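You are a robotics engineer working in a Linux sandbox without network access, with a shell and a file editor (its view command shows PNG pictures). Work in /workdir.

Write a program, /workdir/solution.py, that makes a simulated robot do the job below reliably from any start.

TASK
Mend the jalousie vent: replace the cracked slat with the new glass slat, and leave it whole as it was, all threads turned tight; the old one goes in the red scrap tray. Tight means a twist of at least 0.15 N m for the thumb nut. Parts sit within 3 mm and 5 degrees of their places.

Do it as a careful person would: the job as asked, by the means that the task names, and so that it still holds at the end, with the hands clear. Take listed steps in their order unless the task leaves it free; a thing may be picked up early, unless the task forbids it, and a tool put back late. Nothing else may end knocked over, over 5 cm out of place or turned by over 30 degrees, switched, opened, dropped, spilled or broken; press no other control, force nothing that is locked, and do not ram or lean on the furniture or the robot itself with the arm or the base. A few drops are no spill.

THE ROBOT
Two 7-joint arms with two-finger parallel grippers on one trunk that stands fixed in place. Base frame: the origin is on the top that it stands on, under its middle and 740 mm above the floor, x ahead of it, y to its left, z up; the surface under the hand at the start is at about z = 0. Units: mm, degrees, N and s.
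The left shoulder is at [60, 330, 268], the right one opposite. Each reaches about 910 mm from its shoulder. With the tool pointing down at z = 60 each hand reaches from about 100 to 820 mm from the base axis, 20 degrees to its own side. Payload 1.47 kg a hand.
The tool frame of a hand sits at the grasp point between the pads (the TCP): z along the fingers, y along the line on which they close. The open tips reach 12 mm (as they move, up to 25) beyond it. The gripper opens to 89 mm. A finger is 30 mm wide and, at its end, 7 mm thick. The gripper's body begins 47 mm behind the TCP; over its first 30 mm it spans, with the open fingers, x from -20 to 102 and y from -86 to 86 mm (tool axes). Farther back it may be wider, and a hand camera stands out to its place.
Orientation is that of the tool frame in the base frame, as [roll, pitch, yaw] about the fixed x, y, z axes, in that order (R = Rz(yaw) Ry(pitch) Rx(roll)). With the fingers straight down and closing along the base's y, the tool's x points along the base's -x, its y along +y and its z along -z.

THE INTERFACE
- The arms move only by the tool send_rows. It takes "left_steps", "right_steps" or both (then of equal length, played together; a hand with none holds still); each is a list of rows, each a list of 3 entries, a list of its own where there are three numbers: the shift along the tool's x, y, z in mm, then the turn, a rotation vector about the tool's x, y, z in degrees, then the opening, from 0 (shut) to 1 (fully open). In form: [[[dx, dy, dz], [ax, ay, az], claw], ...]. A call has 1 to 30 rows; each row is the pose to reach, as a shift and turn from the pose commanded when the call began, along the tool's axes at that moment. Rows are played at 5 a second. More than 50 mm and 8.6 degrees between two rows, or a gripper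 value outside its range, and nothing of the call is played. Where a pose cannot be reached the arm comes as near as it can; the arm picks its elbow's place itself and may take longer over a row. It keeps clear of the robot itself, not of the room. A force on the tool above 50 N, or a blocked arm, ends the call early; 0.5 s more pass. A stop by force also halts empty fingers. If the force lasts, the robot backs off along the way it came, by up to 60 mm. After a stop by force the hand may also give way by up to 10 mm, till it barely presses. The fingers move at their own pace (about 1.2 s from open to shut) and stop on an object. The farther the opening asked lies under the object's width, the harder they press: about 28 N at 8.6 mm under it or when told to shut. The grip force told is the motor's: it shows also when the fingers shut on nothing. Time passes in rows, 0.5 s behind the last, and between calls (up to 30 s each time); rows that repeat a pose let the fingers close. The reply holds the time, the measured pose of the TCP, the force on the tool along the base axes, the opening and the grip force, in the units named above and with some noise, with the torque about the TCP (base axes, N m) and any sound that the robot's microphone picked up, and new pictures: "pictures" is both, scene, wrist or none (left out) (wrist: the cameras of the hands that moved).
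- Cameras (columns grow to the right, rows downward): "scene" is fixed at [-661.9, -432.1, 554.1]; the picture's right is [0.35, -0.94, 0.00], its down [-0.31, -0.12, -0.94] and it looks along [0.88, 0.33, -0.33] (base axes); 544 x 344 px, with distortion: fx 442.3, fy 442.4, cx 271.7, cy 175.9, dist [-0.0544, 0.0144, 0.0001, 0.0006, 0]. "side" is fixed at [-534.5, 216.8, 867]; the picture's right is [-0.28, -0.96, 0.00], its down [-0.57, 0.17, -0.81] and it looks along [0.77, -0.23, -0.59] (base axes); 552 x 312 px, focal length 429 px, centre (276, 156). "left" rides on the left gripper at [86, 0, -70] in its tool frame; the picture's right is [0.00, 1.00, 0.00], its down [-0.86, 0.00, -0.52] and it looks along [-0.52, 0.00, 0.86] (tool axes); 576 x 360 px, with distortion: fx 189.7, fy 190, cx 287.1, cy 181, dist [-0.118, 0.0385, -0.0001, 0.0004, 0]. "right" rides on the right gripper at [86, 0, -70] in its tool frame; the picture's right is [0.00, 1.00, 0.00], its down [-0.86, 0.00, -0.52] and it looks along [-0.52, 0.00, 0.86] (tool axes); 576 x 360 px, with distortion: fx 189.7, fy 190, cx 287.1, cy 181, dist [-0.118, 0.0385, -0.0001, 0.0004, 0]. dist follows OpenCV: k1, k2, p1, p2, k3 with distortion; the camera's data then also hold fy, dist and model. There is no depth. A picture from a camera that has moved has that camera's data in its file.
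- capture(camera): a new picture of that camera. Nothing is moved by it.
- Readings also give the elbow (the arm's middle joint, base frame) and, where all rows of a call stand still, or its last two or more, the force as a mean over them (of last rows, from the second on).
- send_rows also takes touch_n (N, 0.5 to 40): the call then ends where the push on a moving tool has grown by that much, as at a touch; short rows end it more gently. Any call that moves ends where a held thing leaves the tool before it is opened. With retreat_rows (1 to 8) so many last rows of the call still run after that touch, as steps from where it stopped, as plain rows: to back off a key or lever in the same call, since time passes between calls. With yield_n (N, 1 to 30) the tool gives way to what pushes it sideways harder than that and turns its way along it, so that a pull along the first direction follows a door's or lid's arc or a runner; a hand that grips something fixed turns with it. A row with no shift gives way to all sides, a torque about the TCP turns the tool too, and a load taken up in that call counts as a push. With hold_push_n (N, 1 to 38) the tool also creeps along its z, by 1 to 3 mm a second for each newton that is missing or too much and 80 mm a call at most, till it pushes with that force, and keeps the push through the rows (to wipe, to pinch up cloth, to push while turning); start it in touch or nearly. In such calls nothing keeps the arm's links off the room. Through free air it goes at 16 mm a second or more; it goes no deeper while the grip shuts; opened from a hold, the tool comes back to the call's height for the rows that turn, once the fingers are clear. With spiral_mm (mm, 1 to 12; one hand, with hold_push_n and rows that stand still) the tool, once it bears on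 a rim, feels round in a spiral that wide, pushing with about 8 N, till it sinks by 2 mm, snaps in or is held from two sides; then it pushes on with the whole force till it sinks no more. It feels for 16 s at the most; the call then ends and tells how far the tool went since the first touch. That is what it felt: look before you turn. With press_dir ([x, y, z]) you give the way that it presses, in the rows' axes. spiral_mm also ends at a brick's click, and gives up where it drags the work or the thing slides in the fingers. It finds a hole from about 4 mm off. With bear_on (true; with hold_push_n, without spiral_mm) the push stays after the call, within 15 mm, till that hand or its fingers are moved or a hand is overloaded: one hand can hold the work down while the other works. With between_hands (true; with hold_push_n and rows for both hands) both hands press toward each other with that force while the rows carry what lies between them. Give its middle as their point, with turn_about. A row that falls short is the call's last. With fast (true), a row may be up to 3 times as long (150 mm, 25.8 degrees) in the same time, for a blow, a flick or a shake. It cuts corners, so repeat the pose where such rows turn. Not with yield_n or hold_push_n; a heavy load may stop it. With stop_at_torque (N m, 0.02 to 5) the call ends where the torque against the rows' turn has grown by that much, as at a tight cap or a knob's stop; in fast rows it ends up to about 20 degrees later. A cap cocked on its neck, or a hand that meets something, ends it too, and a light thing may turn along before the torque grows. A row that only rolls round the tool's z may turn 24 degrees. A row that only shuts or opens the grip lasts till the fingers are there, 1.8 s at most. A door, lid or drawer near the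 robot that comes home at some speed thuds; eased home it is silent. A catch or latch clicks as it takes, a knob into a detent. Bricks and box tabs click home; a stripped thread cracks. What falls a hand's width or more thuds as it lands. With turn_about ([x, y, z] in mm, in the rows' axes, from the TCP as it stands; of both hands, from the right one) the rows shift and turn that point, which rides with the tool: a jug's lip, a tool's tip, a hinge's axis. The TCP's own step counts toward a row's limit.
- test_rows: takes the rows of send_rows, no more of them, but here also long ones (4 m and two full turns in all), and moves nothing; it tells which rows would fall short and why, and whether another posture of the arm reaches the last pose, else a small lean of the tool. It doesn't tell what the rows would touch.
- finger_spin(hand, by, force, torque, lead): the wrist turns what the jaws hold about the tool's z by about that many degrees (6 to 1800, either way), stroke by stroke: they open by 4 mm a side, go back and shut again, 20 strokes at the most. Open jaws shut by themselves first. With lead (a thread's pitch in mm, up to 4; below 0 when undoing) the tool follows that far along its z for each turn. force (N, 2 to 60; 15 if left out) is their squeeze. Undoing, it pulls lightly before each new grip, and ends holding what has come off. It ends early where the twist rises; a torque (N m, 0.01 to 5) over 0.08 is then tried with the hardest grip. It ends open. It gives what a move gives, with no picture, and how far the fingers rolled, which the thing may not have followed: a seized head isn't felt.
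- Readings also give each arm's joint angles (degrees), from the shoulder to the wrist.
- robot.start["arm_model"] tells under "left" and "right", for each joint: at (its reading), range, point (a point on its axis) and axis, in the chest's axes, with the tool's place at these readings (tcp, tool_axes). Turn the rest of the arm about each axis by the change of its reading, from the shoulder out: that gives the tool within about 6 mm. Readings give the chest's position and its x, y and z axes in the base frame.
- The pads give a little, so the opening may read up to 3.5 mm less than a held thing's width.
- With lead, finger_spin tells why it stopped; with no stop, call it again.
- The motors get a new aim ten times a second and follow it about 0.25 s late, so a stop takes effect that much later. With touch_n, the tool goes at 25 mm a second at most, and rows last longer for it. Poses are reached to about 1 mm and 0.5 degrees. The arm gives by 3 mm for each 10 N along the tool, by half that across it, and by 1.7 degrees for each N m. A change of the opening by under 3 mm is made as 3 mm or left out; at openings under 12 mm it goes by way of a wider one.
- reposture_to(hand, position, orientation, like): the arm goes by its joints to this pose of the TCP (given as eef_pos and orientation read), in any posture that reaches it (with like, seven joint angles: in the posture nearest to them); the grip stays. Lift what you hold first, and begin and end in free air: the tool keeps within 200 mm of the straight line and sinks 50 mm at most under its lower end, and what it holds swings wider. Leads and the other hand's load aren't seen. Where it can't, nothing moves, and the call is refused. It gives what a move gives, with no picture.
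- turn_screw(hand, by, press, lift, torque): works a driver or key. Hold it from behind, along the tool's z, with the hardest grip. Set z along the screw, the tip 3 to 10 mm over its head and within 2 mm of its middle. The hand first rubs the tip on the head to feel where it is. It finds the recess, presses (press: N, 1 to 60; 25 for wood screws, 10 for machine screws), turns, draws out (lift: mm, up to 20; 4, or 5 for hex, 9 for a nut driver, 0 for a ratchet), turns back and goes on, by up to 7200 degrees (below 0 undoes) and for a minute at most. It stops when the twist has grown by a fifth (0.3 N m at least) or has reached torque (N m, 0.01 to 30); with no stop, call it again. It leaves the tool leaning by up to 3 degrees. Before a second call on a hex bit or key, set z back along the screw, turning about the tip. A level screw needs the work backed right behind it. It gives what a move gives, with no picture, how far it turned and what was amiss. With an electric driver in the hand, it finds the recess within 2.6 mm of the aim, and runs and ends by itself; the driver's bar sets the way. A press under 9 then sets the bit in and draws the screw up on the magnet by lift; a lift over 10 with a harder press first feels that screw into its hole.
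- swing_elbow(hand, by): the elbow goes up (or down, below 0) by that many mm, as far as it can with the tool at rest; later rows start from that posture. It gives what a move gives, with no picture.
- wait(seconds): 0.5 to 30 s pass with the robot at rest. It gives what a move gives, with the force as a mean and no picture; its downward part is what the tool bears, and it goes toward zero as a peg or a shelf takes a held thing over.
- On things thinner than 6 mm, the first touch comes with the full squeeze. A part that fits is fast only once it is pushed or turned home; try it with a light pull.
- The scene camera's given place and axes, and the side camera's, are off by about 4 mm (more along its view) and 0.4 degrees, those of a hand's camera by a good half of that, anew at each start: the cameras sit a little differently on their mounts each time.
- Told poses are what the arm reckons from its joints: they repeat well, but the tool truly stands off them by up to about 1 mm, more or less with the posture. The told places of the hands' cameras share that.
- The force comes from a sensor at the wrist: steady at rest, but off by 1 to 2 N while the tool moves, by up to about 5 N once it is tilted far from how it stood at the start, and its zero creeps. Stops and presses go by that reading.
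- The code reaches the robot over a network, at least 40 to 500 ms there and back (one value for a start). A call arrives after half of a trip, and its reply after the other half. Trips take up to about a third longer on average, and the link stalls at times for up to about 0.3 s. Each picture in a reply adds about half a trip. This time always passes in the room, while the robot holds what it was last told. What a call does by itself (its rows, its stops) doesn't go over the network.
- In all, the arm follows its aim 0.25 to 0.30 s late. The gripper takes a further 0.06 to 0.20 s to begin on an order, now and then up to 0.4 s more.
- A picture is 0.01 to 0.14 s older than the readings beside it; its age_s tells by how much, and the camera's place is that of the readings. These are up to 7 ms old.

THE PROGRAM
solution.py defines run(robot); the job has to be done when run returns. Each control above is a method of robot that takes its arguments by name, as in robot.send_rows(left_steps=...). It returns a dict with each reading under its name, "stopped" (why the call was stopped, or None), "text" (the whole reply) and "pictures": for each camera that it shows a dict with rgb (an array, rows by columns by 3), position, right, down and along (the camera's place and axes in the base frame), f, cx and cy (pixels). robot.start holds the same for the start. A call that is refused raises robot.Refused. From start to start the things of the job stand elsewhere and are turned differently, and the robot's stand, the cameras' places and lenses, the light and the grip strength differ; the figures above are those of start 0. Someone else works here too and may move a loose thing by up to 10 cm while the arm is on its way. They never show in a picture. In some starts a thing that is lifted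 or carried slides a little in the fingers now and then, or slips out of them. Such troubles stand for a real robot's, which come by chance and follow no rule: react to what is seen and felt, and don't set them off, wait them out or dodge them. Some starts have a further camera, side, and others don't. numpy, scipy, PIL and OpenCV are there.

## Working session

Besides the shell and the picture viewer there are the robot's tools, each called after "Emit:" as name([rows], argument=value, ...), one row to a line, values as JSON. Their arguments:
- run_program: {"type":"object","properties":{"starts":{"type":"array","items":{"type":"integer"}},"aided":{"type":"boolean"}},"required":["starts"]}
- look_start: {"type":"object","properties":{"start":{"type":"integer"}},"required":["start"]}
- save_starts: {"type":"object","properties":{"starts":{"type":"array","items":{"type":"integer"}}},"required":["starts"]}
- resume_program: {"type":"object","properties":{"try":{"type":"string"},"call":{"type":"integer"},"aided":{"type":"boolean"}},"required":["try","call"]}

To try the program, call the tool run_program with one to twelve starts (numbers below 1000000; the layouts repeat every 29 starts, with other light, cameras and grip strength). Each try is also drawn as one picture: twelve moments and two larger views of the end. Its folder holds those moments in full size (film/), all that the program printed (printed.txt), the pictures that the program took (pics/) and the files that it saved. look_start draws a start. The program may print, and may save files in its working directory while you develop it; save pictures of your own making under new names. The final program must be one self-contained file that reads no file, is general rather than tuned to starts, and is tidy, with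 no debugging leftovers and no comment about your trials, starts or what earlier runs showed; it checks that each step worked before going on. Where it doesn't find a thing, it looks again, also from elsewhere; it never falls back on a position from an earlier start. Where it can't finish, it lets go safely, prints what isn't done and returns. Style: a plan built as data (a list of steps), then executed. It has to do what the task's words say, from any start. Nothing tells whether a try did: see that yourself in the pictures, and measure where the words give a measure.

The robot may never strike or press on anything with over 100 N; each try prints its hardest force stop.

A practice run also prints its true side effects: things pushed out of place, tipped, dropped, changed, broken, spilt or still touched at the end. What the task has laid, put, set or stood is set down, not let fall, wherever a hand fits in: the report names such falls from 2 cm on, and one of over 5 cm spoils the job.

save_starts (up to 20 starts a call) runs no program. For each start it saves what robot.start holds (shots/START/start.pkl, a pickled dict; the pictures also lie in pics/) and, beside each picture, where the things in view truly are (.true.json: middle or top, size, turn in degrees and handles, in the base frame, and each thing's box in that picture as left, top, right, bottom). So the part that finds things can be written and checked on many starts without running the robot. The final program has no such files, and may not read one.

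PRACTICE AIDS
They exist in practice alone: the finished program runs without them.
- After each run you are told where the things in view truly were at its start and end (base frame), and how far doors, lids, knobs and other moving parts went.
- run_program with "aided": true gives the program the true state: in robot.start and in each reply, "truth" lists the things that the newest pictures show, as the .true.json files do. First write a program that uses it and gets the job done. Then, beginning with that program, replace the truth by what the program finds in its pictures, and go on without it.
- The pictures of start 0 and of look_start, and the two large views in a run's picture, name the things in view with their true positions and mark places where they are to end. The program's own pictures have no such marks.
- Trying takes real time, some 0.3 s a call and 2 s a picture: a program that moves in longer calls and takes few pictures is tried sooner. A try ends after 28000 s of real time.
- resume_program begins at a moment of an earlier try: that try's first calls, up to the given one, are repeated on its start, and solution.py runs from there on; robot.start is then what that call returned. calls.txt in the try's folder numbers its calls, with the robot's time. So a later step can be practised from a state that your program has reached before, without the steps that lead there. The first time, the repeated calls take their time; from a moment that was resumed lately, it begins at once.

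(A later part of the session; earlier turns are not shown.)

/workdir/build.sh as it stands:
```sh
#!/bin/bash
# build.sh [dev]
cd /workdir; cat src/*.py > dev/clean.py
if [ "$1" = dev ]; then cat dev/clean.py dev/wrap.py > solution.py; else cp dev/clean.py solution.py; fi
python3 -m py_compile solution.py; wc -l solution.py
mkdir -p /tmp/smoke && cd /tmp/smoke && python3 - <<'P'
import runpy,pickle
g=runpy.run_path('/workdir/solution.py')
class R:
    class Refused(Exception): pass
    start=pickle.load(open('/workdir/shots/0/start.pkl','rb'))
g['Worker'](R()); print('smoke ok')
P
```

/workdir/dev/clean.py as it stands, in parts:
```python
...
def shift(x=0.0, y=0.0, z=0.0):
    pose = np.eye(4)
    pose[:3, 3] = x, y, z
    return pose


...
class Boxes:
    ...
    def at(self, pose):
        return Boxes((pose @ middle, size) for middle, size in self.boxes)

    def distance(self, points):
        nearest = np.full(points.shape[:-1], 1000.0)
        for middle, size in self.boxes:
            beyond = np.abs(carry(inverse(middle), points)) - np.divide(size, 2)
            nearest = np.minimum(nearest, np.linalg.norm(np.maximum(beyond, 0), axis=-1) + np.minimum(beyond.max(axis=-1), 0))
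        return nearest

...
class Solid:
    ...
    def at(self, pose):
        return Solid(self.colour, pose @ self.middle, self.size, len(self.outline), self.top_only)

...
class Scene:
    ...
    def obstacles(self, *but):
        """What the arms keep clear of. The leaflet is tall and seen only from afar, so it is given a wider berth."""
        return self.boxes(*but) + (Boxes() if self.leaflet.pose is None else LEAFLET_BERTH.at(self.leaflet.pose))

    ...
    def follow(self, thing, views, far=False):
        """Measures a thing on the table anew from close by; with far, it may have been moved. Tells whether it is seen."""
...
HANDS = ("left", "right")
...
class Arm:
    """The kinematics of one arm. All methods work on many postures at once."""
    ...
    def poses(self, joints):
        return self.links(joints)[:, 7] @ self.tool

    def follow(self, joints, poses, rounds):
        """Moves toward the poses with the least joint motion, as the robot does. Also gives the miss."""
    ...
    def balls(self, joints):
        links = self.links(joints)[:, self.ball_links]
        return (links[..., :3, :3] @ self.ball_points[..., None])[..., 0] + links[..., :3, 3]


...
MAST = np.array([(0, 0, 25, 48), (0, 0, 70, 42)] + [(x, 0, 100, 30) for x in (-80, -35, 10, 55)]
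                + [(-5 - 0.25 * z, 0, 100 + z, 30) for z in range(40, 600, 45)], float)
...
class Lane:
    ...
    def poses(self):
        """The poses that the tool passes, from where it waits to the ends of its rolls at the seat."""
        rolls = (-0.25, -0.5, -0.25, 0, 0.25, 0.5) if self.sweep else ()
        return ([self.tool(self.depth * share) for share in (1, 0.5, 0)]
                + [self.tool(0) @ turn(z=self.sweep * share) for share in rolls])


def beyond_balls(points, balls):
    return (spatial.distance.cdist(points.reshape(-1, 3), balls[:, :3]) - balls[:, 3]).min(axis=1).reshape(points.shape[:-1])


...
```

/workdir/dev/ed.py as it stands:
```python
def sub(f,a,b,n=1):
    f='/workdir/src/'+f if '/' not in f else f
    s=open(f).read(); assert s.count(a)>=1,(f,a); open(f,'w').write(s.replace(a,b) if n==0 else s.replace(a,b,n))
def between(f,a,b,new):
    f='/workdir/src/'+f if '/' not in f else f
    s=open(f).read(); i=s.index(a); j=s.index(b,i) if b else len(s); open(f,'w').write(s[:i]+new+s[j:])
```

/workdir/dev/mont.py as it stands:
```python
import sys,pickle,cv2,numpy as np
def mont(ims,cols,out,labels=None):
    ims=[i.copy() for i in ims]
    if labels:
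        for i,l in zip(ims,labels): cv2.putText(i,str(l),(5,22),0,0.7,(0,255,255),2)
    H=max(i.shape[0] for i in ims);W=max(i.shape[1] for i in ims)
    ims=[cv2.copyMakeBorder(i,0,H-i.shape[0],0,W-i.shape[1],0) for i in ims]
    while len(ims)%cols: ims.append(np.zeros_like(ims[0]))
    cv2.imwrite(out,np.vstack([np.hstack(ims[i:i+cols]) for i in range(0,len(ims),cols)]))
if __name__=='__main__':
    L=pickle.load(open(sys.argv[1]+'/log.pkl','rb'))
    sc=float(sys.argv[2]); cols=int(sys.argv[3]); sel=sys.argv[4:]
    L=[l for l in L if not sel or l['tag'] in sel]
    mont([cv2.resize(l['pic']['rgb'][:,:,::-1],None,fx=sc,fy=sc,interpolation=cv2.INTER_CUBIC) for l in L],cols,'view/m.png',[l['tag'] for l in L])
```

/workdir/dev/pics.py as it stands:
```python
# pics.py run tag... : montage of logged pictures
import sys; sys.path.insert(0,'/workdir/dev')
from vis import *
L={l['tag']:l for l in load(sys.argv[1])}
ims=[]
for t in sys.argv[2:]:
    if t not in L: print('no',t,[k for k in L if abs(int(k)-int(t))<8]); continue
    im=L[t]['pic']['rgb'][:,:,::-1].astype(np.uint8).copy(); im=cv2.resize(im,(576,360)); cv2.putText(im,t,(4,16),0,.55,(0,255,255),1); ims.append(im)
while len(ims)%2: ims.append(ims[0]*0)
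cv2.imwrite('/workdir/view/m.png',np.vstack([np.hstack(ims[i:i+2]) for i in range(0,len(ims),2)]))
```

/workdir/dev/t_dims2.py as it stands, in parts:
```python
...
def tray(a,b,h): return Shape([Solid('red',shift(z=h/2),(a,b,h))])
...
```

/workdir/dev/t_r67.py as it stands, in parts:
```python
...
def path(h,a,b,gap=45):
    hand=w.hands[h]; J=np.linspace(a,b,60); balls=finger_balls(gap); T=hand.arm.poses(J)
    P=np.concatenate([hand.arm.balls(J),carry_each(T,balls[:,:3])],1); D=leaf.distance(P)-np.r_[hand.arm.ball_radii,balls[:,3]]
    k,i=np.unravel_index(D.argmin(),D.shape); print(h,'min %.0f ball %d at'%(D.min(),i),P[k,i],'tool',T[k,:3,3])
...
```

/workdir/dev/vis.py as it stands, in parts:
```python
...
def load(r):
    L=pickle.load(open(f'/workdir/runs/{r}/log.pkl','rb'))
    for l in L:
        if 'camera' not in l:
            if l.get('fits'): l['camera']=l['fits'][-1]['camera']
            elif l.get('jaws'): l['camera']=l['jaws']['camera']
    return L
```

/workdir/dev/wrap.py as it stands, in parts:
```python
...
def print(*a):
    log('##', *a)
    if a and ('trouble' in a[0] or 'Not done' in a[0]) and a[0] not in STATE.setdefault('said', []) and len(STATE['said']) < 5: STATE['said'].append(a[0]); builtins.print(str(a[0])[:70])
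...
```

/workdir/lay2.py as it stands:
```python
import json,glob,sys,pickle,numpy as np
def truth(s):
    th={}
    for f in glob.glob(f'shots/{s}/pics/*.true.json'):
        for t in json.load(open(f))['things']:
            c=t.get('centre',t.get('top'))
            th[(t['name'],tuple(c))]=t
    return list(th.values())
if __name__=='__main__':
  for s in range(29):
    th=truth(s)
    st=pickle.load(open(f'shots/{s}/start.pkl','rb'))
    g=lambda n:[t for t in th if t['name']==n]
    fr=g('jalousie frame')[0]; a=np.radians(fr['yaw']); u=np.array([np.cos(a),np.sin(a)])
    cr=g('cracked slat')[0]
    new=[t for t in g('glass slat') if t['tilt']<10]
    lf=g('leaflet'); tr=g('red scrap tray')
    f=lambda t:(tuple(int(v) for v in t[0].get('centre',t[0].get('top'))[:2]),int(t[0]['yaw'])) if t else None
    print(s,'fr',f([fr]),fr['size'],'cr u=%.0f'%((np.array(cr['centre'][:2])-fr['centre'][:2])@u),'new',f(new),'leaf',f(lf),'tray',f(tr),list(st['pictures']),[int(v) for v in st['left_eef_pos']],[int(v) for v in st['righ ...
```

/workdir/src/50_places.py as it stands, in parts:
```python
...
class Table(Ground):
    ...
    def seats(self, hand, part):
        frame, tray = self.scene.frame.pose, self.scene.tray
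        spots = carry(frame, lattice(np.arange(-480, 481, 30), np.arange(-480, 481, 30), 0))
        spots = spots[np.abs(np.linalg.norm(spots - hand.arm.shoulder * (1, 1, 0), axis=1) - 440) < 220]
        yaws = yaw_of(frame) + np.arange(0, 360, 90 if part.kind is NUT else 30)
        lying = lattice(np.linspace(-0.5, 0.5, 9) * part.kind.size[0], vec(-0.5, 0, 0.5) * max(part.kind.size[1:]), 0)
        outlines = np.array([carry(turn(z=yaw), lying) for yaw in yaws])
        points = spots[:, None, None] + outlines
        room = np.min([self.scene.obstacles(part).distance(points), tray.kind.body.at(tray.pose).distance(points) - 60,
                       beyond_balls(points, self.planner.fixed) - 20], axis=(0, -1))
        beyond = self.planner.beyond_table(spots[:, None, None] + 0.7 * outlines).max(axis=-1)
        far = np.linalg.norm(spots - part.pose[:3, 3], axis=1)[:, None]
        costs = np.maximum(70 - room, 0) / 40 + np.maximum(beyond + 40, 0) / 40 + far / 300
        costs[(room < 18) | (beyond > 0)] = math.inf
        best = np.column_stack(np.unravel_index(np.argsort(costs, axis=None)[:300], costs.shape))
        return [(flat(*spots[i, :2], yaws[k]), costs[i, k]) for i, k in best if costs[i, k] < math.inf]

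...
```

View /workdir/view/m.png

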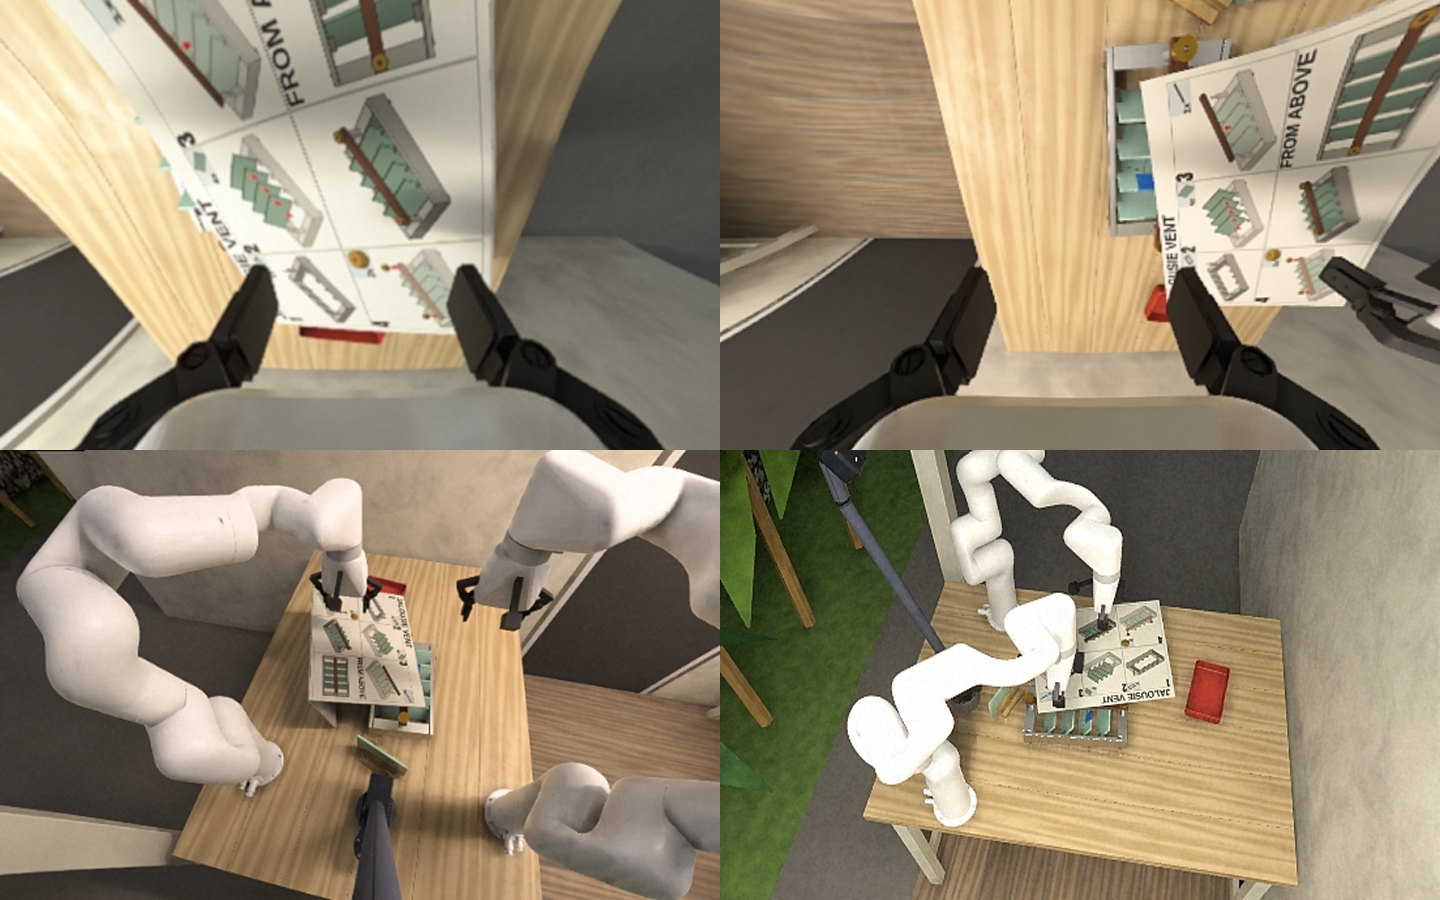

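Emit:
run_program(starts=[41,44,46,52,53,56,119,124,117,129], aided=true)

```text
start 41: the program ran to its end; ended at 783 s after 432 calls; force stops 0; side effects: none; picture: runs/021_start41/film.png
truly, at the start (base frame, mm): jalousie frame middle [328.0, -150.0, 53.0], turned -68.0 degrees; glass slat middle [298.0, -75.0, 44.0], turned -68.0 degrees; glass slat middle [318.0, -126.0, 44.0], turned -68.0 degrees; glass slat middle [134.0, 4.0, 48.0], turned -54.0 degrees; glass slat middle [359.0, -228.0, 44.0], turned -68.0 degrees; keeper bar middle [328.0, -150.0, 87.0], turned -68.0 degrees; thumb nut middle [274.0, -15.0, 100.0], turned -68.0 degrees; thumb nut middle [382.0, -284.0, 100.0], turned -68.0 degrees; cracked slat middle [339.0, -177.0, 44.0], turned -68.0 degrees; red scrap tray top [587.0, -352.0, 4.0], turned -35.0 degrees; leaflet middle [487.0, 196.0, 133.0], turned -49.0 degrees; scrap tray middle [587.0, -352.0, 18.0], turned -35.0 degrees; slat holder middle [134.0, 4.0, 17.0], turned -54.0 degrees
truly, at the end (base frame, mm): jalousie frame middle [327.0, -149.0, 53.0], turned -68.0 degrees; glass slat middle [297.0, -74.0, 44.0], turned -68.0 degrees; glass slat middle [318.0, -125.0, 44.0], turned -68.0 degrees; glass slat middle [337.0, -177.0, 44.0], turned -68.0 degrees; glass slat middle [359.0, -227.0, 44.0], turned -68.0 degrees; keeper bar middle [328.0, -150.0, 86.0], turned -68.0 degrees; thumb nut middle [273.0, -15.0, 100.0], turned 103.0 degrees; thumb nut middle [381.0, -284.0, 100.0], turned -80.0 degrees; cracked slat middle [596.0, -353.0, 7.0], turned 149.0 degrees; red scrap tray top [587.0, -352.0, 4.0], turned -35.0 degrees; leaflet middle [487.0, 196.0, 133.0], turned -49.0 degrees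; scrap tray middle [587.0, -352.0, 18.0], turned -35.0 degrees
  trouble: the second nut isn't where it was seen

start 44: the program ran to its end; ended at 853 s after 447 calls; force stops 0; side effects: none; picture: runs/021_start44/film.png
truly, at the start (base frame, mm): jalousie frame middle [452.0, 4.0, 53.0], turned 14.0 degrees; glass slat middle [373.0, -15.0, 44.0], turned 14.0 degrees; glass slat middle [427.0, -2.0, 44.0], turned 14.0 degrees; glass slat middle [202.0, 93.0, 48.0], turned 10.0 degrees; glass slat middle [533.0, 25.0, 44.0], turned 14.0 degrees; keeper bar middle [452.0, 4.0, 87.0], turned 14.0 degrees; thumb nut middle [311.0, -31.0, 100.0], turned 14.0 degrees; thumb nut middle [592.0, 40.0, 100.0], turned 14.0 degrees; cracked slat middle [480.0, 12.0, 44.0], turned 14.0 degrees; red scrap tray top [776.0, 42.0, 4.0], turned 177.0 degrees; leaflet middle [486.0, 310.0, 133.0], turned -6.0 degrees; slat holder middle [202.0, 93.0, 17.0], turned 10.0 degrees
truly, at the end (base frame, mm): jalousie frame middle [452.0, 5.0, 53.0], turned 14.0 degrees; glass slat middle [373.0, -15.0, 44.0], turned 14.0 degrees; glass slat middle [427.0, -2.0, 44.0], turned 14.0 degrees; glass slat middle [480.0, 12.0, 44.0], turned -166.0 degrees; glass slat middle [533.0, 25.0, 44.0], turned 14.0 degrees; keeper bar middle [452.0, 5.0, 86.0], turned 14.0 degrees; thumb nut middle [311.0, -31.0, 100.0], turned -24.0 degrees; thumb nut middle [592.0, 40.0, 100.0], turned -118.0 degrees; cracked slat middle [788.0, 52.0, 7.0], turned -164.0 degrees; red scrap tray top [776.0, 42.0, 4.0], turned 177.0 degrees; leaflet middle [486.0, 310.0, 133.0], turned -6.0 degrees
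  trouble: the first nut slipped out of the fingers
  trouble: the keeper bar slipped out of the fingers

start 46: the program ran to its end; ended at 793 s after 408 calls; force stops 0; side effects: none; picture: runs/021_start46/film.png
truly, at the start (base frame, mm): jalousie frame middle [383.0, -306.0, 53.0], turned -23.0 degrees; glass slat middle [308.0, -275.0, 44.0], turned -23.0 degrees; glass slat middle [359.0, -296.0, 44.0], turned -23.0 degrees; glass slat middle [187.0, -31.0, 48.0], turned -31.0 degrees; glass slat middle [460.0, -339.0, 44.0], turned -23.0 degrees; keeper bar middle [383.0, -306.0, 87.0], turned -23.0 degrees; thumb nut middle [249.0, -250.0, 100.0], turned -23.0 degrees; thumb nut middle [516.0, -362.0, 100.0], turned -23.0 degrees; cracked slat middle [410.0, -317.0, 44.0], turned -23.0 degrees; red scrap tray top [654.0, -466.0, 4.0], turned -54.0 degrees; leaflet middle [544.0, 22.0, 133.0], turned -43.0 degrees; slat holder middle [187.0, -31.0, 17.0], turned -31.0 degrees; scrap tray middle [654.0, -466.0, 18.0], turned -54.0 degrees
truly, at the end (base frame, mm): jalousie frame middle [382.0, -306.0, 53.0], turned -23.0 degrees; glass slat middle [308.0, -274.0, 44.0], turned -23.0 degrees; glass slat middle [358.0, -296.0, 44.0], turned -23.0 degrees; glass slat middle [409.0, -317.0, 44.0], turned -23.0 degrees; glass slat middle [460.0, -339.0, 44.0], turned -23.0 degrees; keeper bar middle [383.0, -306.0, 86.0], turned -23.0 degrees; thumb nut middle [249.0, -249.0, 100.0], turned -131.0 degrees; thumb nut middle [516.0, -362.0, 100.0], turned 83.0 degrees; cracked slat middle [676.0, -467.0, 7.0], turned 124.0 degrees; red scrap tray top [654.0, -465.0, 4.0], turned -54.0 degrees

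start 52: the program ran to its end; ended at 915 s after 455 calls; force stops 0; side effects: none; picture: runs/021_start52/film.png
truly, at the start (base frame, mm): jalousie frame middle [390.0, -175.0, 53.0], turned -64.0 degrees; glass slat middle [355.0, -102.0, 44.0], turned -64.0 degrees; glass slat middle [379.0, -151.0, 44.0], turned -64.0 degrees; glass slat middle [196.0, 65.0, 48.0], turned -75.0 degrees; glass slat middle [427.0, -251.0, 44.0], turned -64.0 degrees; keeper bar middle [390.0, -175.0, 87.0], turned -64.0 degrees; thumb nut middle [327.0, -44.0, 100.0], turned -64.0 degrees; thumb nut middle [453.0, -305.0, 100.0], turned -64.0 degrees; cracked slat middle [403.0, -201.0, 44.0], turned -64.0 degrees; red scrap tray top [636.0, -478.0, 4.0], turned -8.0 degrees; leaflet middle [594.0, 29.0, 133.0], turned -39.0 degrees; scrap tray middle [636.0, -478.0, 18.0], turned -8.0 degrees; slat holder middle [196.0, 65.0, 17.0], turned -75.0 degrees
truly, at the end (base frame, mm): jalousie frame middle [390.0, -175.0, 53.0], turned -65.0 degrees; glass slat middle [355.0, -102.0, 44.0], turned -65.0 degrees; glass slat middle [379.0, -152.0, 44.0], turned -65.0 degrees; glass slat middle [403.0, -201.0, 44.0], turned -65.0 degrees; glass slat middle [426.0, -251.0, 44.0], turned -65.0 degrees; keeper bar middle [390.0, -175.0, 86.0], turned -65.0 degrees; thumb nut middle [328.0, -44.0, 100.0], turned 163.0 degrees; thumb nut middle [452.0, -306.0, 100.0], turned -162.0 degrees; cracked slat middle [648.0, -479.0, 7.0], turned -8.0 degrees; red scrap tray top [636.0, -478.0, 4.0], turned -8.0 degrees
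  trouble: the second nut slipped out of the fingers

start 53: the program ran to its end; ended at 739 s after 413 calls; force stops 0; side effects: none; picture: runs/021_start53/film.png
truly, at the start (base frame, mm): jalousie frame middle [468.0, -82.0, 53.0], turned 25.0 degrees; glass slat middle [394.0, -117.0, 44.0], turned 25.0 degrees; glass slat middle [444.0, -93.0, 44.0], turned 25.0 degrees; glass slat middle [211.0, 59.0, 48.0], turned 18.0 degrees; glass slat middle [544.0, -47.0, 44.0], turned 25.0 degrees; keeper bar middle [468.0, -82.0, 87.0], turned 25.0 degrees; thumb nut middle [336.0, -144.0, 100.0], turned 25.0 degrees; thumb nut middle [599.0, -21.0, 100.0], turned 25.0 degrees; cracked slat middle [494.0, -70.0, 44.0], turned 25.0 degrees; red scrap tray top [884.0, 169.0, 4.0], turned -13.0 degrees; leaflet middle [510.0, 266.0, 133.0], turned -19.0 degrees; slat holder middle [211.0, 59.0, 17.0], turned 18.0 degrees
truly, at the end (base frame, mm): jalousie frame middle [467.0, -81.0, 53.0], turned 25.0 degrees; glass slat middle [394.0, -115.0, 44.0], turned 25.0 degrees; glass slat middle [444.0, -92.0, 44.0], turned 25.0 degrees; glass slat middle [494.0, -68.0, 44.0], turned -155.0 degrees; glass slat middle [543.0, -45.0, 44.0], turned 25.0 degrees; keeper bar middle [466.0, -80.0, 86.0], turned 25.0 degrees; thumb nut middle [336.0, -142.0, 100.0], turned 68.0 degrees; thumb nut middle [598.0, -19.0, 100.0], turned 43.0 degrees; cracked slat middle [885.0, 168.0, 7.0], turned 161.0 degrees; red scrap tray top [884.0, 169.0, 4.0], turned -13.0 degrees; leaflet middle [510.0, 266.0, 133.0], turned -19.0 degrees

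start 56: the program ran to its end; ended at 750 s after 401 calls; force stops 0; side effects: none; picture: runs/021_start56/film.png
truly, at the start (base frame, mm): jalousie frame middle [592.0, -13.0, 53.0], turned -34.0 degrees; glass slat middle [526.0, 32.0, 44.0], turned -34.0 degrees; glass slat middle [571.0, 1.0, 44.0], turned -34.0 degrees; glass slat middle [283.0, 173.0, 48.0], turned 31.0 degrees; glass slat middle [662.0, -61.0, 44.0], turned -34.0 degrees; keeper bar middle [592.0, -13.0, 87.0], turned -34.0 degrees; thumb nut middle [473.0, 69.0, 100.0], turned -34.0 degrees; thumb nut middle [712.0, -95.0, 100.0], turned -34.0 degrees; cracked slat middle [617.0, -30.0, 44.0], turned -34.0 degrees; red scrap tray top [881.0, 31.0, 4.0], turned -8.0 degrees; leaflet middle [606.0, 281.0, 133.0], turned 1.0 degrees; slat holder middle [283.0, 173.0, 17.0], turned 31.0 degrees
truly, at the end (base frame, mm): jalousie frame middle [592.0, -14.0, 53.0], turned -35.0 degrees; glass slat middle [525.0, 32.0, 44.0], turned -35.0 degrees; glass slat middle [571.0, 0.0, 44.0], turned -35.0 degrees; glass slat middle [616.0, -31.0, 44.0], turned 145.0 degrees; glass slat middle [661.0, -62.0, 44.0], turned -35.0 degrees; keeper bar middle [592.0, -14.0, 86.0], turned -35.0 degrees; thumb nut middle [472.0, 68.0, 100.0], turned -108.0 degrees; thumb nut middle [711.0, -97.0, 100.0], turned 162.0 degrees; cracked slat middle [882.0, 26.0, 7.0], turned -52.0 degrees; red scrap tray top [881.0, 31.0, 4.0], turned -8.0 degrees; leaflet middle [606.0, 281.0, 133.0], turned 1.0 degrees

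start 119: the program ran to its end; ended at 817 s after 416 calls; force stops 0; side effects: none; picture: runs/021_start119/film.png
truly, at the start (base frame, mm): jalousie frame middle [305.0, -164.0, 53.0], turned -60.0 degrees; glass slat middle [264.0, -94.0, 44.0], turned -60.0 degrees; glass slat middle [292.0, -142.0, 44.0], turned -60.0 degrees; glass slat middle [150.0, 34.0, 48.0], turned -42.0 degrees; glass slat middle [347.0, -237.0, 44.0], turned -60.0 degrees; keeper bar middle [305.0, -164.0, 87.0], turned -60.0 degrees; thumb nut middle [232.0, -38.0, 100.0], turned -60.0 degrees; thumb nut middle [377.0, -290.0, 100.0], turned -60.0 degrees; cracked slat middle [319.0, -189.0, 44.0], turned -60.0 degrees; red scrap tray top [572.0, -539.0, 4.0], turned -79.0 degrees; leaflet middle [553.0, -61.0, 133.0], turned -45.0 degrees; scrap tray middle [572.0, -539.0, 18.0], turned -79.0 degrees; slat holder middle [150.0, 34.0, 17.0], turned -42.0 degrees
truly, at the end (base frame, mm): jalousie frame middle [305.0, -164.0, 53.0], turned -60.0 degrees; glass slat middle [265.0, -94.0, 44.0], turned -60.0 degrees; glass slat middle [292.0, -141.0, 44.0], turned -60.0 degrees; glass slat middle [320.0, -188.0, 44.0], turned -60.0 degrees; glass slat middle [347.0, -237.0, 44.0], turned -60.0 degrees; keeper bar middle [305.0, -164.0, 86.0], turned -60.0 degrees; thumb nut middle [233.0, -38.0, 100.0], turned -135.0 degrees; thumb nut middle [377.0, -289.0, 100.0], turned -36.0 degrees; cracked slat middle [592.0, -549.0, 7.0], turned 102.0 degrees; red scrap tray top [574.0, -539.0, 4.0], turned -78.0 degrees; leaflet middle [553.0, -61.0, 133.0], turned -45.0 degrees
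  trouble: the left hand stopped in row 3 (left hand): the arm was blo

start 124: the program ran to its end; ended at 766 s after 415 calls; force stops 0; side effects: none; picture: runs/021_start124/film.png
truly, at the start (base frame, mm): jalousie frame middle [209.0, -184.0, 53.0], turned -70.0 degrees; glass slat middle [181.0, -108.0, 44.0], turned -70.0 degrees; glass slat middle [200.0, -160.0, 44.0], turned -70.0 degrees; glass slat middle [115.0, 123.0, 48.0], turned -32.0 degrees; glass slat middle [238.0, -263.0, 44.0], turned -70.0 degrees; keeper bar middle [209.0, -184.0, 87.0], turned -70.0 degrees; thumb nut middle [159.0, -48.0, 100.0], turned -70.0 degrees; thumb nut middle [259.0, -320.0, 100.0], turned -70.0 degrees; cracked slat middle [219.0, -211.0, 44.0], turned -70.0 degrees; red scrap tray top [470.0, -468.0, 4.0], turned -59.0 degrees; scrap tray middle [470.0, -468.0, 18.0], turned -59.0 degrees; leaflet middle [521.0, -44.0, 133.0], turned -30.0 degrees; slat holder middle [115.0, 123.0, 17.0], turned -32.0 degrees
truly, at the end (base frame, mm): jalousie frame middle [209.0, -184.0, 53.0], turned -70.0 degrees; glass slat middle [181.0, -108.0, 44.0], turned -70.0 degrees; glass slat middle [200.0, -160.0, 44.0], turned -70.0 degrees; glass slat middle [218.0, -212.0, 44.0], turned -70.0 degrees; glass slat middle [238.0, -263.0, 44.0], turned -70.0 degrees; keeper bar middle [208.0, -184.0, 86.0], turned -70.0 degrees; thumb nut middle [159.0, -48.0, 100.0], turned 38.0 degrees; thumb nut middle [258.0, -320.0, 100.0], turned 35.0 degrees; cracked slat middle [473.0, -473.0, 7.0], turned -62.0 degrees; red scrap tray top [469.0, -463.0, 4.0], turned -57.0 degrees; scrap tray middle [469.0, -463.0, 18.0], turned -57.0 degrees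; leaflet middle [521.0, -44.0, 133.0], turned -30.0 degrees

start 117: the program ran to its end; ended at 769 s after 421 calls; force stops 0; side effects: none; picture: runs/021_start117/film.png
truly, at the start (base frame, mm): jalousie frame middle [491.0, -16.0, 53.0], turned -10.0 degrees; glass slat middle [411.0, -2.0, 44.0], turned -10.0 degrees; glass slat middle [465.0, -11.0, 44.0], turned -10.0 degrees; glass slat middle [205.0, -60.0, 48.0], turned 34.0 degrees; glass slat middle [574.0, -30.0, 44.0], turned -10.0 degrees; keeper bar middle [491.0, -16.0, 87.0], turned -10.0 degrees; thumb nut middle [348.0, 9.0, 100.0], turned -10.0 degrees; thumb nut middle [634.0, -41.0, 100.0], turned -10.0 degrees; cracked slat middle [520.0, -21.0, 44.0], turned -10.0 degrees; red scrap tray top [890.0, 70.0, 4.0], turned 30.0 degrees; leaflet middle [551.0, 236.0, 133.0], turned 3.0 degrees; slat holder middle [205.0, -60.0, 17.0], turned 34.0 degrees
truly, at the end (base frame, mm): jalousie frame middle [491.0, -16.0, 53.0], turned -10.0 degrees; glass slat middle [411.0, -2.0, 44.0], turned -10.0 degrees; glass slat middle [465.0, -11.0, 44.0], turned -10.0 degrees; glass slat middle [519.0, -22.0, 44.0], turned 170.0 degrees; glass slat middle [574.0, -30.0, 44.0], turned -10.0 degrees; keeper bar middle [492.0, -16.0, 86.0], turned -10.0 degrees; thumb nut middle [348.0, 9.0, 100.0], turned 9.0 degrees; thumb nut middle [634.0, -41.0, 100.0], turned 96.0 degrees; cracked slat middle [888.0, 72.0, 7.0], turned 43.0 degrees; red scrap tray top [887.0, 69.0, 4.0], turned 31.0 degrees; leaflet middle [551.0, 236.0, 133.0], turned 3.0 degrees

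start 129: the program ran to its end; ended at 858 s after 417 calls; force stops 0; side effects: none; picture: runs/021_start129/film.png
truly, at the start (base frame, mm): jalousie frame middle [494.0, 3.0, 53.0], turned -27.0 degrees; glass slat middle [422.0, 40.0, 44.0], turned -27.0 degrees; glass slat middle [471.0, 14.0, 44.0], turned -27.0 degrees; glass slat middle [179.0, 86.0, 48.0], turned 3.0 degrees; glass slat middle [569.0, -36.0, 44.0], turned -27.0 degrees; keeper bar middle [494.0, 3.0, 87.0], turned -27.0 degrees; thumb nut middle [365.0, 69.0, 100.0], turned -27.0 degrees; thumb nut middle [623.0, -64.0, 100.0], turned -27.0 degrees; cracked slat middle [520.0, -11.0, 44.0], turned -27.0 degrees; red scrap tray top [853.0, 166.0, 4.0], turned 3.0 degrees; leaflet middle [546.0, 328.0, 133.0], turned 4.0 degrees; slat holder middle [179.0, 86.0, 17.0], turned 3.0 degrees
truly, at the end (base frame, mm): jalousie frame middle [494.0, 4.0, 53.0], turned -27.0 degrees; glass slat middle [422.0, 41.0, 44.0], turned -27.0 degrees; glass slat middle [471.0, 15.0, 44.0], turned -27.0 degrees; glass slat middle [520.0, -9.0, 44.0], turned -27.0 degrees; glass slat middle [569.0, -35.0, 44.0], turned -27.0 degrees; keeper bar middle [494.0, 3.0, 86.0], turned -27.0 degrees; thumb nut middle [365.0, 70.0, 100.0], turned -158.0 degrees; thumb nut middle [623.0, -62.0, 100.0], turned 77.0 degrees; cracked slat middle [861.0, 166.0, 7.0], turned -178.0 degrees; red scrap tray top [853.0, 166.0, 4.0], turned 3.0 degrees; leaflet middle [546.0, 328.0, 133.0], turned 4.0 degrees
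```

```bash
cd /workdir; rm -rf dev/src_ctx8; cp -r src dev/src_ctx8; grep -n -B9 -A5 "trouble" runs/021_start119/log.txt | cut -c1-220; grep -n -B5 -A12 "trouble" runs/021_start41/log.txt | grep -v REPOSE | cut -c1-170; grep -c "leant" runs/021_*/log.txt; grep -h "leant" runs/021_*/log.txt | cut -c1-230
```

```text
138-139 t283 l REPOSE dq1 -> [482.2 -346.7 193.4] F[-0.2 0.8 -0.9] Mz-0.03 g27.9  
139-140 t286 l REPOSE dq1 -> [287.1 -367.1 146.0] F[0.5 1.4 -1.0] Mz0.00 g27.9  
140-141 t287 l REPOSE dq1 -> [204.2 -289.5 87.5] F[0.0 0.8 -0.7] Mz0.00 g27.9  
141-   jaws@142 second nut d[0.3 0.0 -0.1 0.0 -0.1 0.0] s0.83 n48 f0.96 a550 err[-0.2 -0.4 0.6 0.0] tilt0/0
142-143 t289 l 1x[0.3 0.7 -0.4] -> [203.5 -290.4 88.1] F[0.6 1.2 -0.9] Mz-0.01 g27.9  
143-144 t293 l 14x[0.1 -0.2 52.2] {'touch_n': 6}-> [203.8 -290.6 35.2] F[-0.1 0.9 -0.7] Mz0.00 g27.9  
144-145 t295 l 12x[-0.4 -0.1 17.3] {'touch_n': 3.0}-> [204.0 -290.8 28.8] F[0.2 1.5 0.2] Mz0.01 g27.9 STOP the force on the tool changed by as much as w 
145-146 t297 l 1x[0.0 0.0 0.0] -> [204.2 -290.7 28.7] F[0.5 0.9 -0.5] Mz0.01 g45.2  
146-147 t298 l 15x[-0.4 0.5 -59.4] {'touch_n': 7}-> [204.0 -290.2 30.1] F[1.0 0.7 0.0] Mz0.03 g45.2 STOP the arm was blocked (hand on the robot's body 
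147:##   trouble: the left hand stopped in row 3 (left hand): the arm was blocked (hand on the robot's body); the commanded pose is now the measured one
148-148 t301 l 15x[-0.5 0.6 -58.0] {'touch_n': 7}-> [203.9 -289.7 87.7] F[0.2 1.0 -0.4] Mz-0.01 g45.2  
149-   find@152 leaflet [549.9 -58.6 0.0 -45.1] s0.33 n439 err[-3.1 2.4 -0.1] tilt0/0
150-## take the keeper bar off
151-   find@156 leaflet [549.9 -58.5 0.0 -45.1] s0.33 n442 err[-3.1 2.5 -0.1] tilt0/0
152-   pick keeper bar from Posts by left cost0.0 grasp[62 0 28 -0 0 0] way[0.0 0.0 1.0] sweep0
354-   follow@350 second nut far d[-5.8 -2.6 0.0 -0.1] s0.81 n52 f1.00 a592 err[20.3 -18.1 -0.0 -0.0] tilt0/0
355-351 t593 l 1x[-0.4 6.5 -1.0] -> [513.0 -131.8 88.7] F[0.0 0.2 -0.9] Mz-0.01 g45.6  
356-352 t596 l 14x[0.0 -0.4 55.7] {'touch_n': 6}-> [513.5 -133.0 33.4] F[0.0 0.3 -0.6] Mz-0.01 g45.6  
357-   follow@353 second nut d[0.0 -0.0 0.0 0.0] s0.00 n0 f-1.00 a-634 NO err[41.3 -38.1 0.0 -0.0] tilt0/0
358-354 t600 l 14x[-0.1 -0.2 -55.3] {'touch_n': 7}-> [513.4 -132.4 88.4] F[-0.1 0.3 -0.6] Mz-0.02 g45.6  
359:##   trouble: the second nut isn't where it was seen
360-   find@358 leaflet [483.0 194.7 0.0 -49.5] s0.29 n387 err[-4.0 -1.3 -0.5] tilt0/0
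364-362 t610 r 4x[0.0 0.0 0.0][0 0 -72] -> [513.5 -132.0 200.5] F[0.4 0.0 0.6] Mz0.00 g18.0  
365-364 t612 r 7x[0.0 0.0 0.0][0 0 144] -> [513.8 -132.0 200.5] F[0.1 0.0 0.3] Mz0.00 g18.0  
366-366 t614 r 4x[0.0 0.0 0.0][0 0 -72] -> [514.2 -132.2 199.8] F[-0.1 0.1 0.4] Mz0.00 g18.0  
367-   measure@367 s0.74 n1326 f0.00 a0 err[0.8 -1.6 0.3] tilt0/0 
368-   lost@367 second nut [472.0 -94.9 8.1 -61.6] s0.54 n179 f0.97 a446 err[0.0 -0.9 0.3 -0.0] tilt0/1
370-369 t634 r 4x[0.0 0.0 0.0][0 0 -72] -> [472.5 -95.0 106.6] F[0.1 0.1 0.5] Mz0.00 g18.0  
371-371 t636 r 7x[0.0 0.0 0.0][0 0 144] -> [472.6 -94.6 107.1] F[0.2 0.1 0.5] Mz-0.01 g18.0  
runs/021_start117/log.txt:0
runs/021_start119/log.txt:0
runs/021_start124/log.txt:0
runs/021_start129/log.txt:0
runs/021_start41/log.txt:0
runs/021_start44/log.txt:0
runs/021_start46/log.txt:0
runs/021_start52/log.txt:0
runs/021_start53/log.txt:0
runs/021_start56/log.txt:0
```

```bash
cd /workdir && cat > /tmp/a.py <<'E'
import sys; sys.path.insert(0,'/workdir/dev')
from vis import *
L={l['tag']:l for l in load('021_start119')}
st=pickle.load(open('/workdir/shots/3/start.pkl','rb'))
A={h:Arm(st,h) for h in HANDS}
r=L['142']['read']; q={h:np.array(r[h+'_joint angles']) for h in HANDS}
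P=A['left'].poses(q['left'][None])[0]; print(q, P[:3,3], P[:3,0])
q['left']=A['left'].follow(q['left'][None],shift(z=-59)@P,10)[0][0]
a=A['left'].balls(q['left'][None])[0]; b=A['right'].balls(q['right'][None])[0]
D=spatial.distance.cdist(a,b)-A['left'].ball_radii[:,None]-A['right'].ball_radii
for k in np.argsort(D,axis=None)[:6]:
    i,j=np.unravel_index(k,D.shape); print(i,j,round(D[i,j]),a[i],b[j])
print('mast',(beyond_balls(a,MAST)-A['left'].ball_radii).round())
E
python3 /tmp/a.py; python3 dev/pics.py 021_start119 142 149 150 151; ls runs/021_start119/film | head -20; grep "^14[5-8]" runs/021_start119/calls.txt | cut -c1-300
```

```text
{'left': array([ 49.8,  47.6,  38.5,  81.1, -31.2,  62.2,  33.7]), 'right': array([ 50. ,  15.5, -61.2,  72.4,  14.1,  99.3,  -7.9])} [ 204.92 -288.88   87.06] [ 0.5  -0.87 -0.  ]
22 1 47 [ 180.8  -302.88  110.1 ] [  60.07 -329.89   80.  ]
18 4 50 [ 205.38 -289.09  283.51] [  60.07 -329.89  268.  ]
22 2 50 [ 180.8  -302.88  110.1 ] [  60.07 -329.89  150.  ]
19 3 57 [ 205.25 -289.05  208.51] [  60.07 -329.89  210.  ]
21 2 58 [ 205.1  -288.93  128.06] [  60.07 -329.89  150.  ]
20 2 60 [ 205.18 -288.95  168.06] [  60.07 -329.89  150.  ]
mast [222. 242. 253. 260. 260. 196. 175. 204. 233. 215. 277. 270. 237. 225. 227. 237. 258. 250. 298. 271. 261. 253. 268. 266. 361. 336. 232.]
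00_0s.png
01_39s.png
02_72s.png
03_115s.png
04_168s.png
05_231s.png
06_304s.png
07_411s.png
08_541s.png
09_619s.png
10_716s.png
11_817s.png
145 297.0 s send_rows
146 298.1 s send_rows
147 301.9 s send_rows
148 302.1 s capture
```

View /workdir/view/m.png

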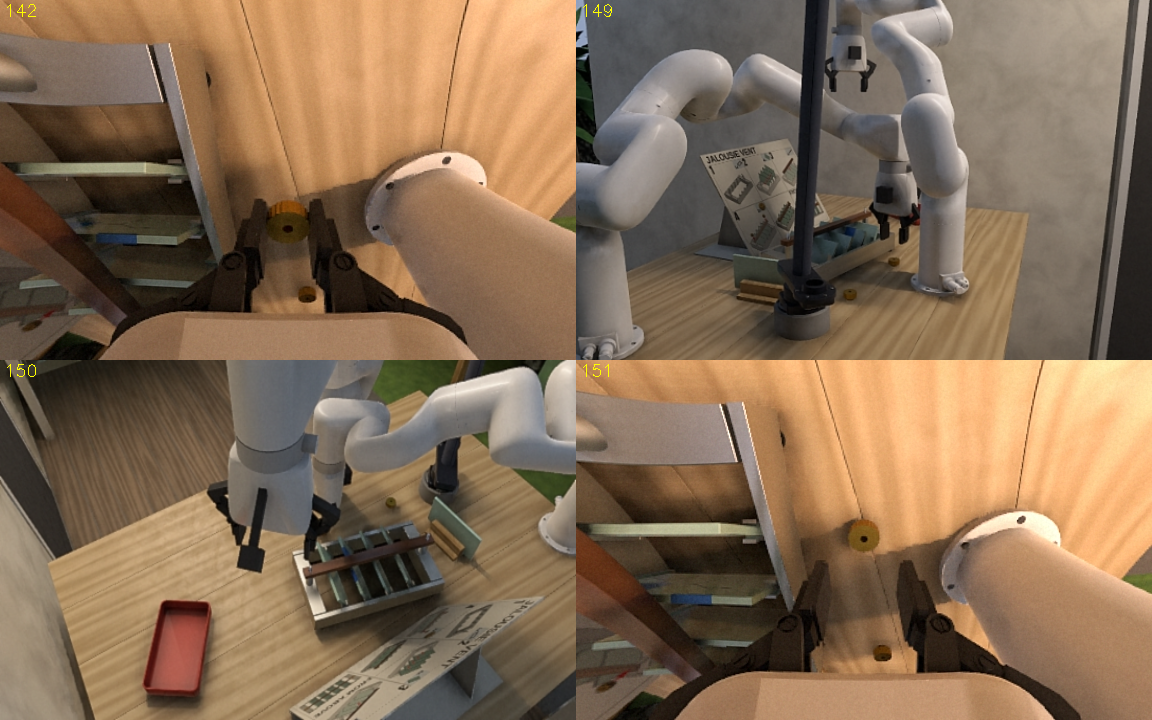

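```bash
cd /workdir && python3 - <<'E'
import sys; sys.path.insert(0,'dev')
from ed import *
sub('50_places.py',"""        room = np.min([self.scene.obstacles(part).distance(points), tray.kind.body.at(tray.pose).distance(points) - 60,
                       beyond_balls(points, self.planner.fixed) - 20], axis=(0, -1))
""","""        room = np.minimum(self.scene.obstacles(part).distance(points), tray.kind.body.at(tray.pose).distance(points) - 60).min(axis=-1)
        by_robot = beyond_balls(points, self.planner.fixed).min(axis=-1)
""")
sub('50_places.py',"""        costs = np.maximum(70 - room, 0) / 40 + np.maximum(beyond + 40, 0) / 40 + far / 300
        costs[(room < 18) | (beyond > 0)] = math.inf
""","""        costs = np.maximum([70 - room, 130 - by_robot, beyond + 40], 0).sum(axis=0) / 40 + far / 300
        costs[(room < 18) | (by_robot < 38) | (beyond > 0)] = math.inf
""")
E
./build.sh; cat dev/trial_drops.py; python3 dev/t_plan.py 3 8 12 20 | cut -c1-140; cp dev/trial_drops.py dev/trial.py; ./build.sh dev
```

```text
1967 solution.py
smoke ok
rng = np.random.default_rng(START or 0)
def phase(): return ('lift', rng.uniform(20, 60)) if rng.random() < 0.2 else ('travel', rng.uniform(0.1, 1.0))
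CR, NW = ('cracked slat', 'scrap tray'), ('new slat', "cracked slat's seat")
n = ['first nut', 'second nut'][rng.integers(2)]
NT, BR = (n, ['table', n + "'s seat"][rng.integers(2)]), ('keeper bar', ['table', "keeper bar's seat"][rng.integers(2)])
DROPS = [{CR: ('lift', rng.uniform(50, 90)), NT: phase()}, {NW: ('enter', rng.uniform(55, 90)), NT: phase()},
         {CR: ('travel', rng.uniform(0.03, 0.3)), BR: phase()}, {NW: phase(), NT: phase()}][(START or 0) % 4]
log('DROPS', DROPS)
def drop(hand):
    log('## FORCED DROP', hand.load.name, r1((hand.load.pose @ hand.load.kind.middle)[:3, 3]))
    keep = hand.opening; hand.opening = min(hand.gap + 4, 89); hand.send([np.zeros(6)] * 2); hand.opening = keep
    hand.play([np.zeros(6)] * 2)
@patch(Worker, 'move_part')
def _(real, w, part, target): STATE['step'] = (part, target); return real(w, part, target)
PLAN[:] = [(p[0], Worker.move_part, *p[2:]) if len(p) > 2 else p for p in PLAN]
@patch(Worker, 'get_clear')
def _(real, w):
    d = DROPS.get(STATE.get('step'))
    if d and d[0] == 'lift' and w.hand.load and w.hand.exit:
        del DROPS[STATE['step']]; w.hand.move(shift(*w.hand.exit.way * d[1]) @ w.hand.pose, pace=4, touch_n=7); drop(w.hand)
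    return real(w)
@patch(Clips, 'enter')
def _(real, place, hand, part, lane):
    d = DROPS.get(STATE.get('step'))
    if d and d[0] == 'enter':
        del DROPS[STATE['step']]; hand.move(lane.tool(d[1]), pace=4); drop(hand)
    return real(place, hand, part, lane)
@patch(Planner, 'travel')
def _(real, pl, hand, goal):
    d = DROPS.get(STATE.get('step'))
    if d and d[0] == 'travel' and hand.load:
        route = pl.route(hand, goal)
        if route:
            del DROPS[STATE['step']]; u = d[1] * len(route)
            for q in route[:int(u)]: pl.sweep(hand, q)
            q = route[min(int(u), len(route) - 1)]; pl.sweep(hand, hand.joints + (q - hand.joints) * (u - int(u))); drop(hand)
    return real(pl, hand, goal)
 3 39s 44 n43/25 v0.8 v0.0 L1/2 L1/2 L0/6 R0/0b52 R0/0s70 L3/0 L0/1 L1/1
 8 46s 51 n39/13 v2.9 v0.0 L1/1 L1/2 L0/7 R0/0b52 R0/0s70 L3/0 L0/1 L0/1
12 22s 38 n58/24 v0.8 v0.0 L1/1 L1/1 L0/2 R1/0b52 R0/1s70 L0/0 L0/1 L0/1
20 23s 48 n79/28 v0.9 v0.0 L1/1 L1/1 L0/4 R0/0b52 R0/0s70 L0/0 L0/1 L0/1
2078 solution.py
smoke ok
```

```bash
cd /workdir && sed -i 's/route = pl.route(hand, goal)$/route = pl.route(hand, goal, ROOMY)/' dev/trial_drops.py && cp dev/trial_drops.py dev/trial.py && ./build.sh dev
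```

```text
2078 solution.py
smoke ok
```

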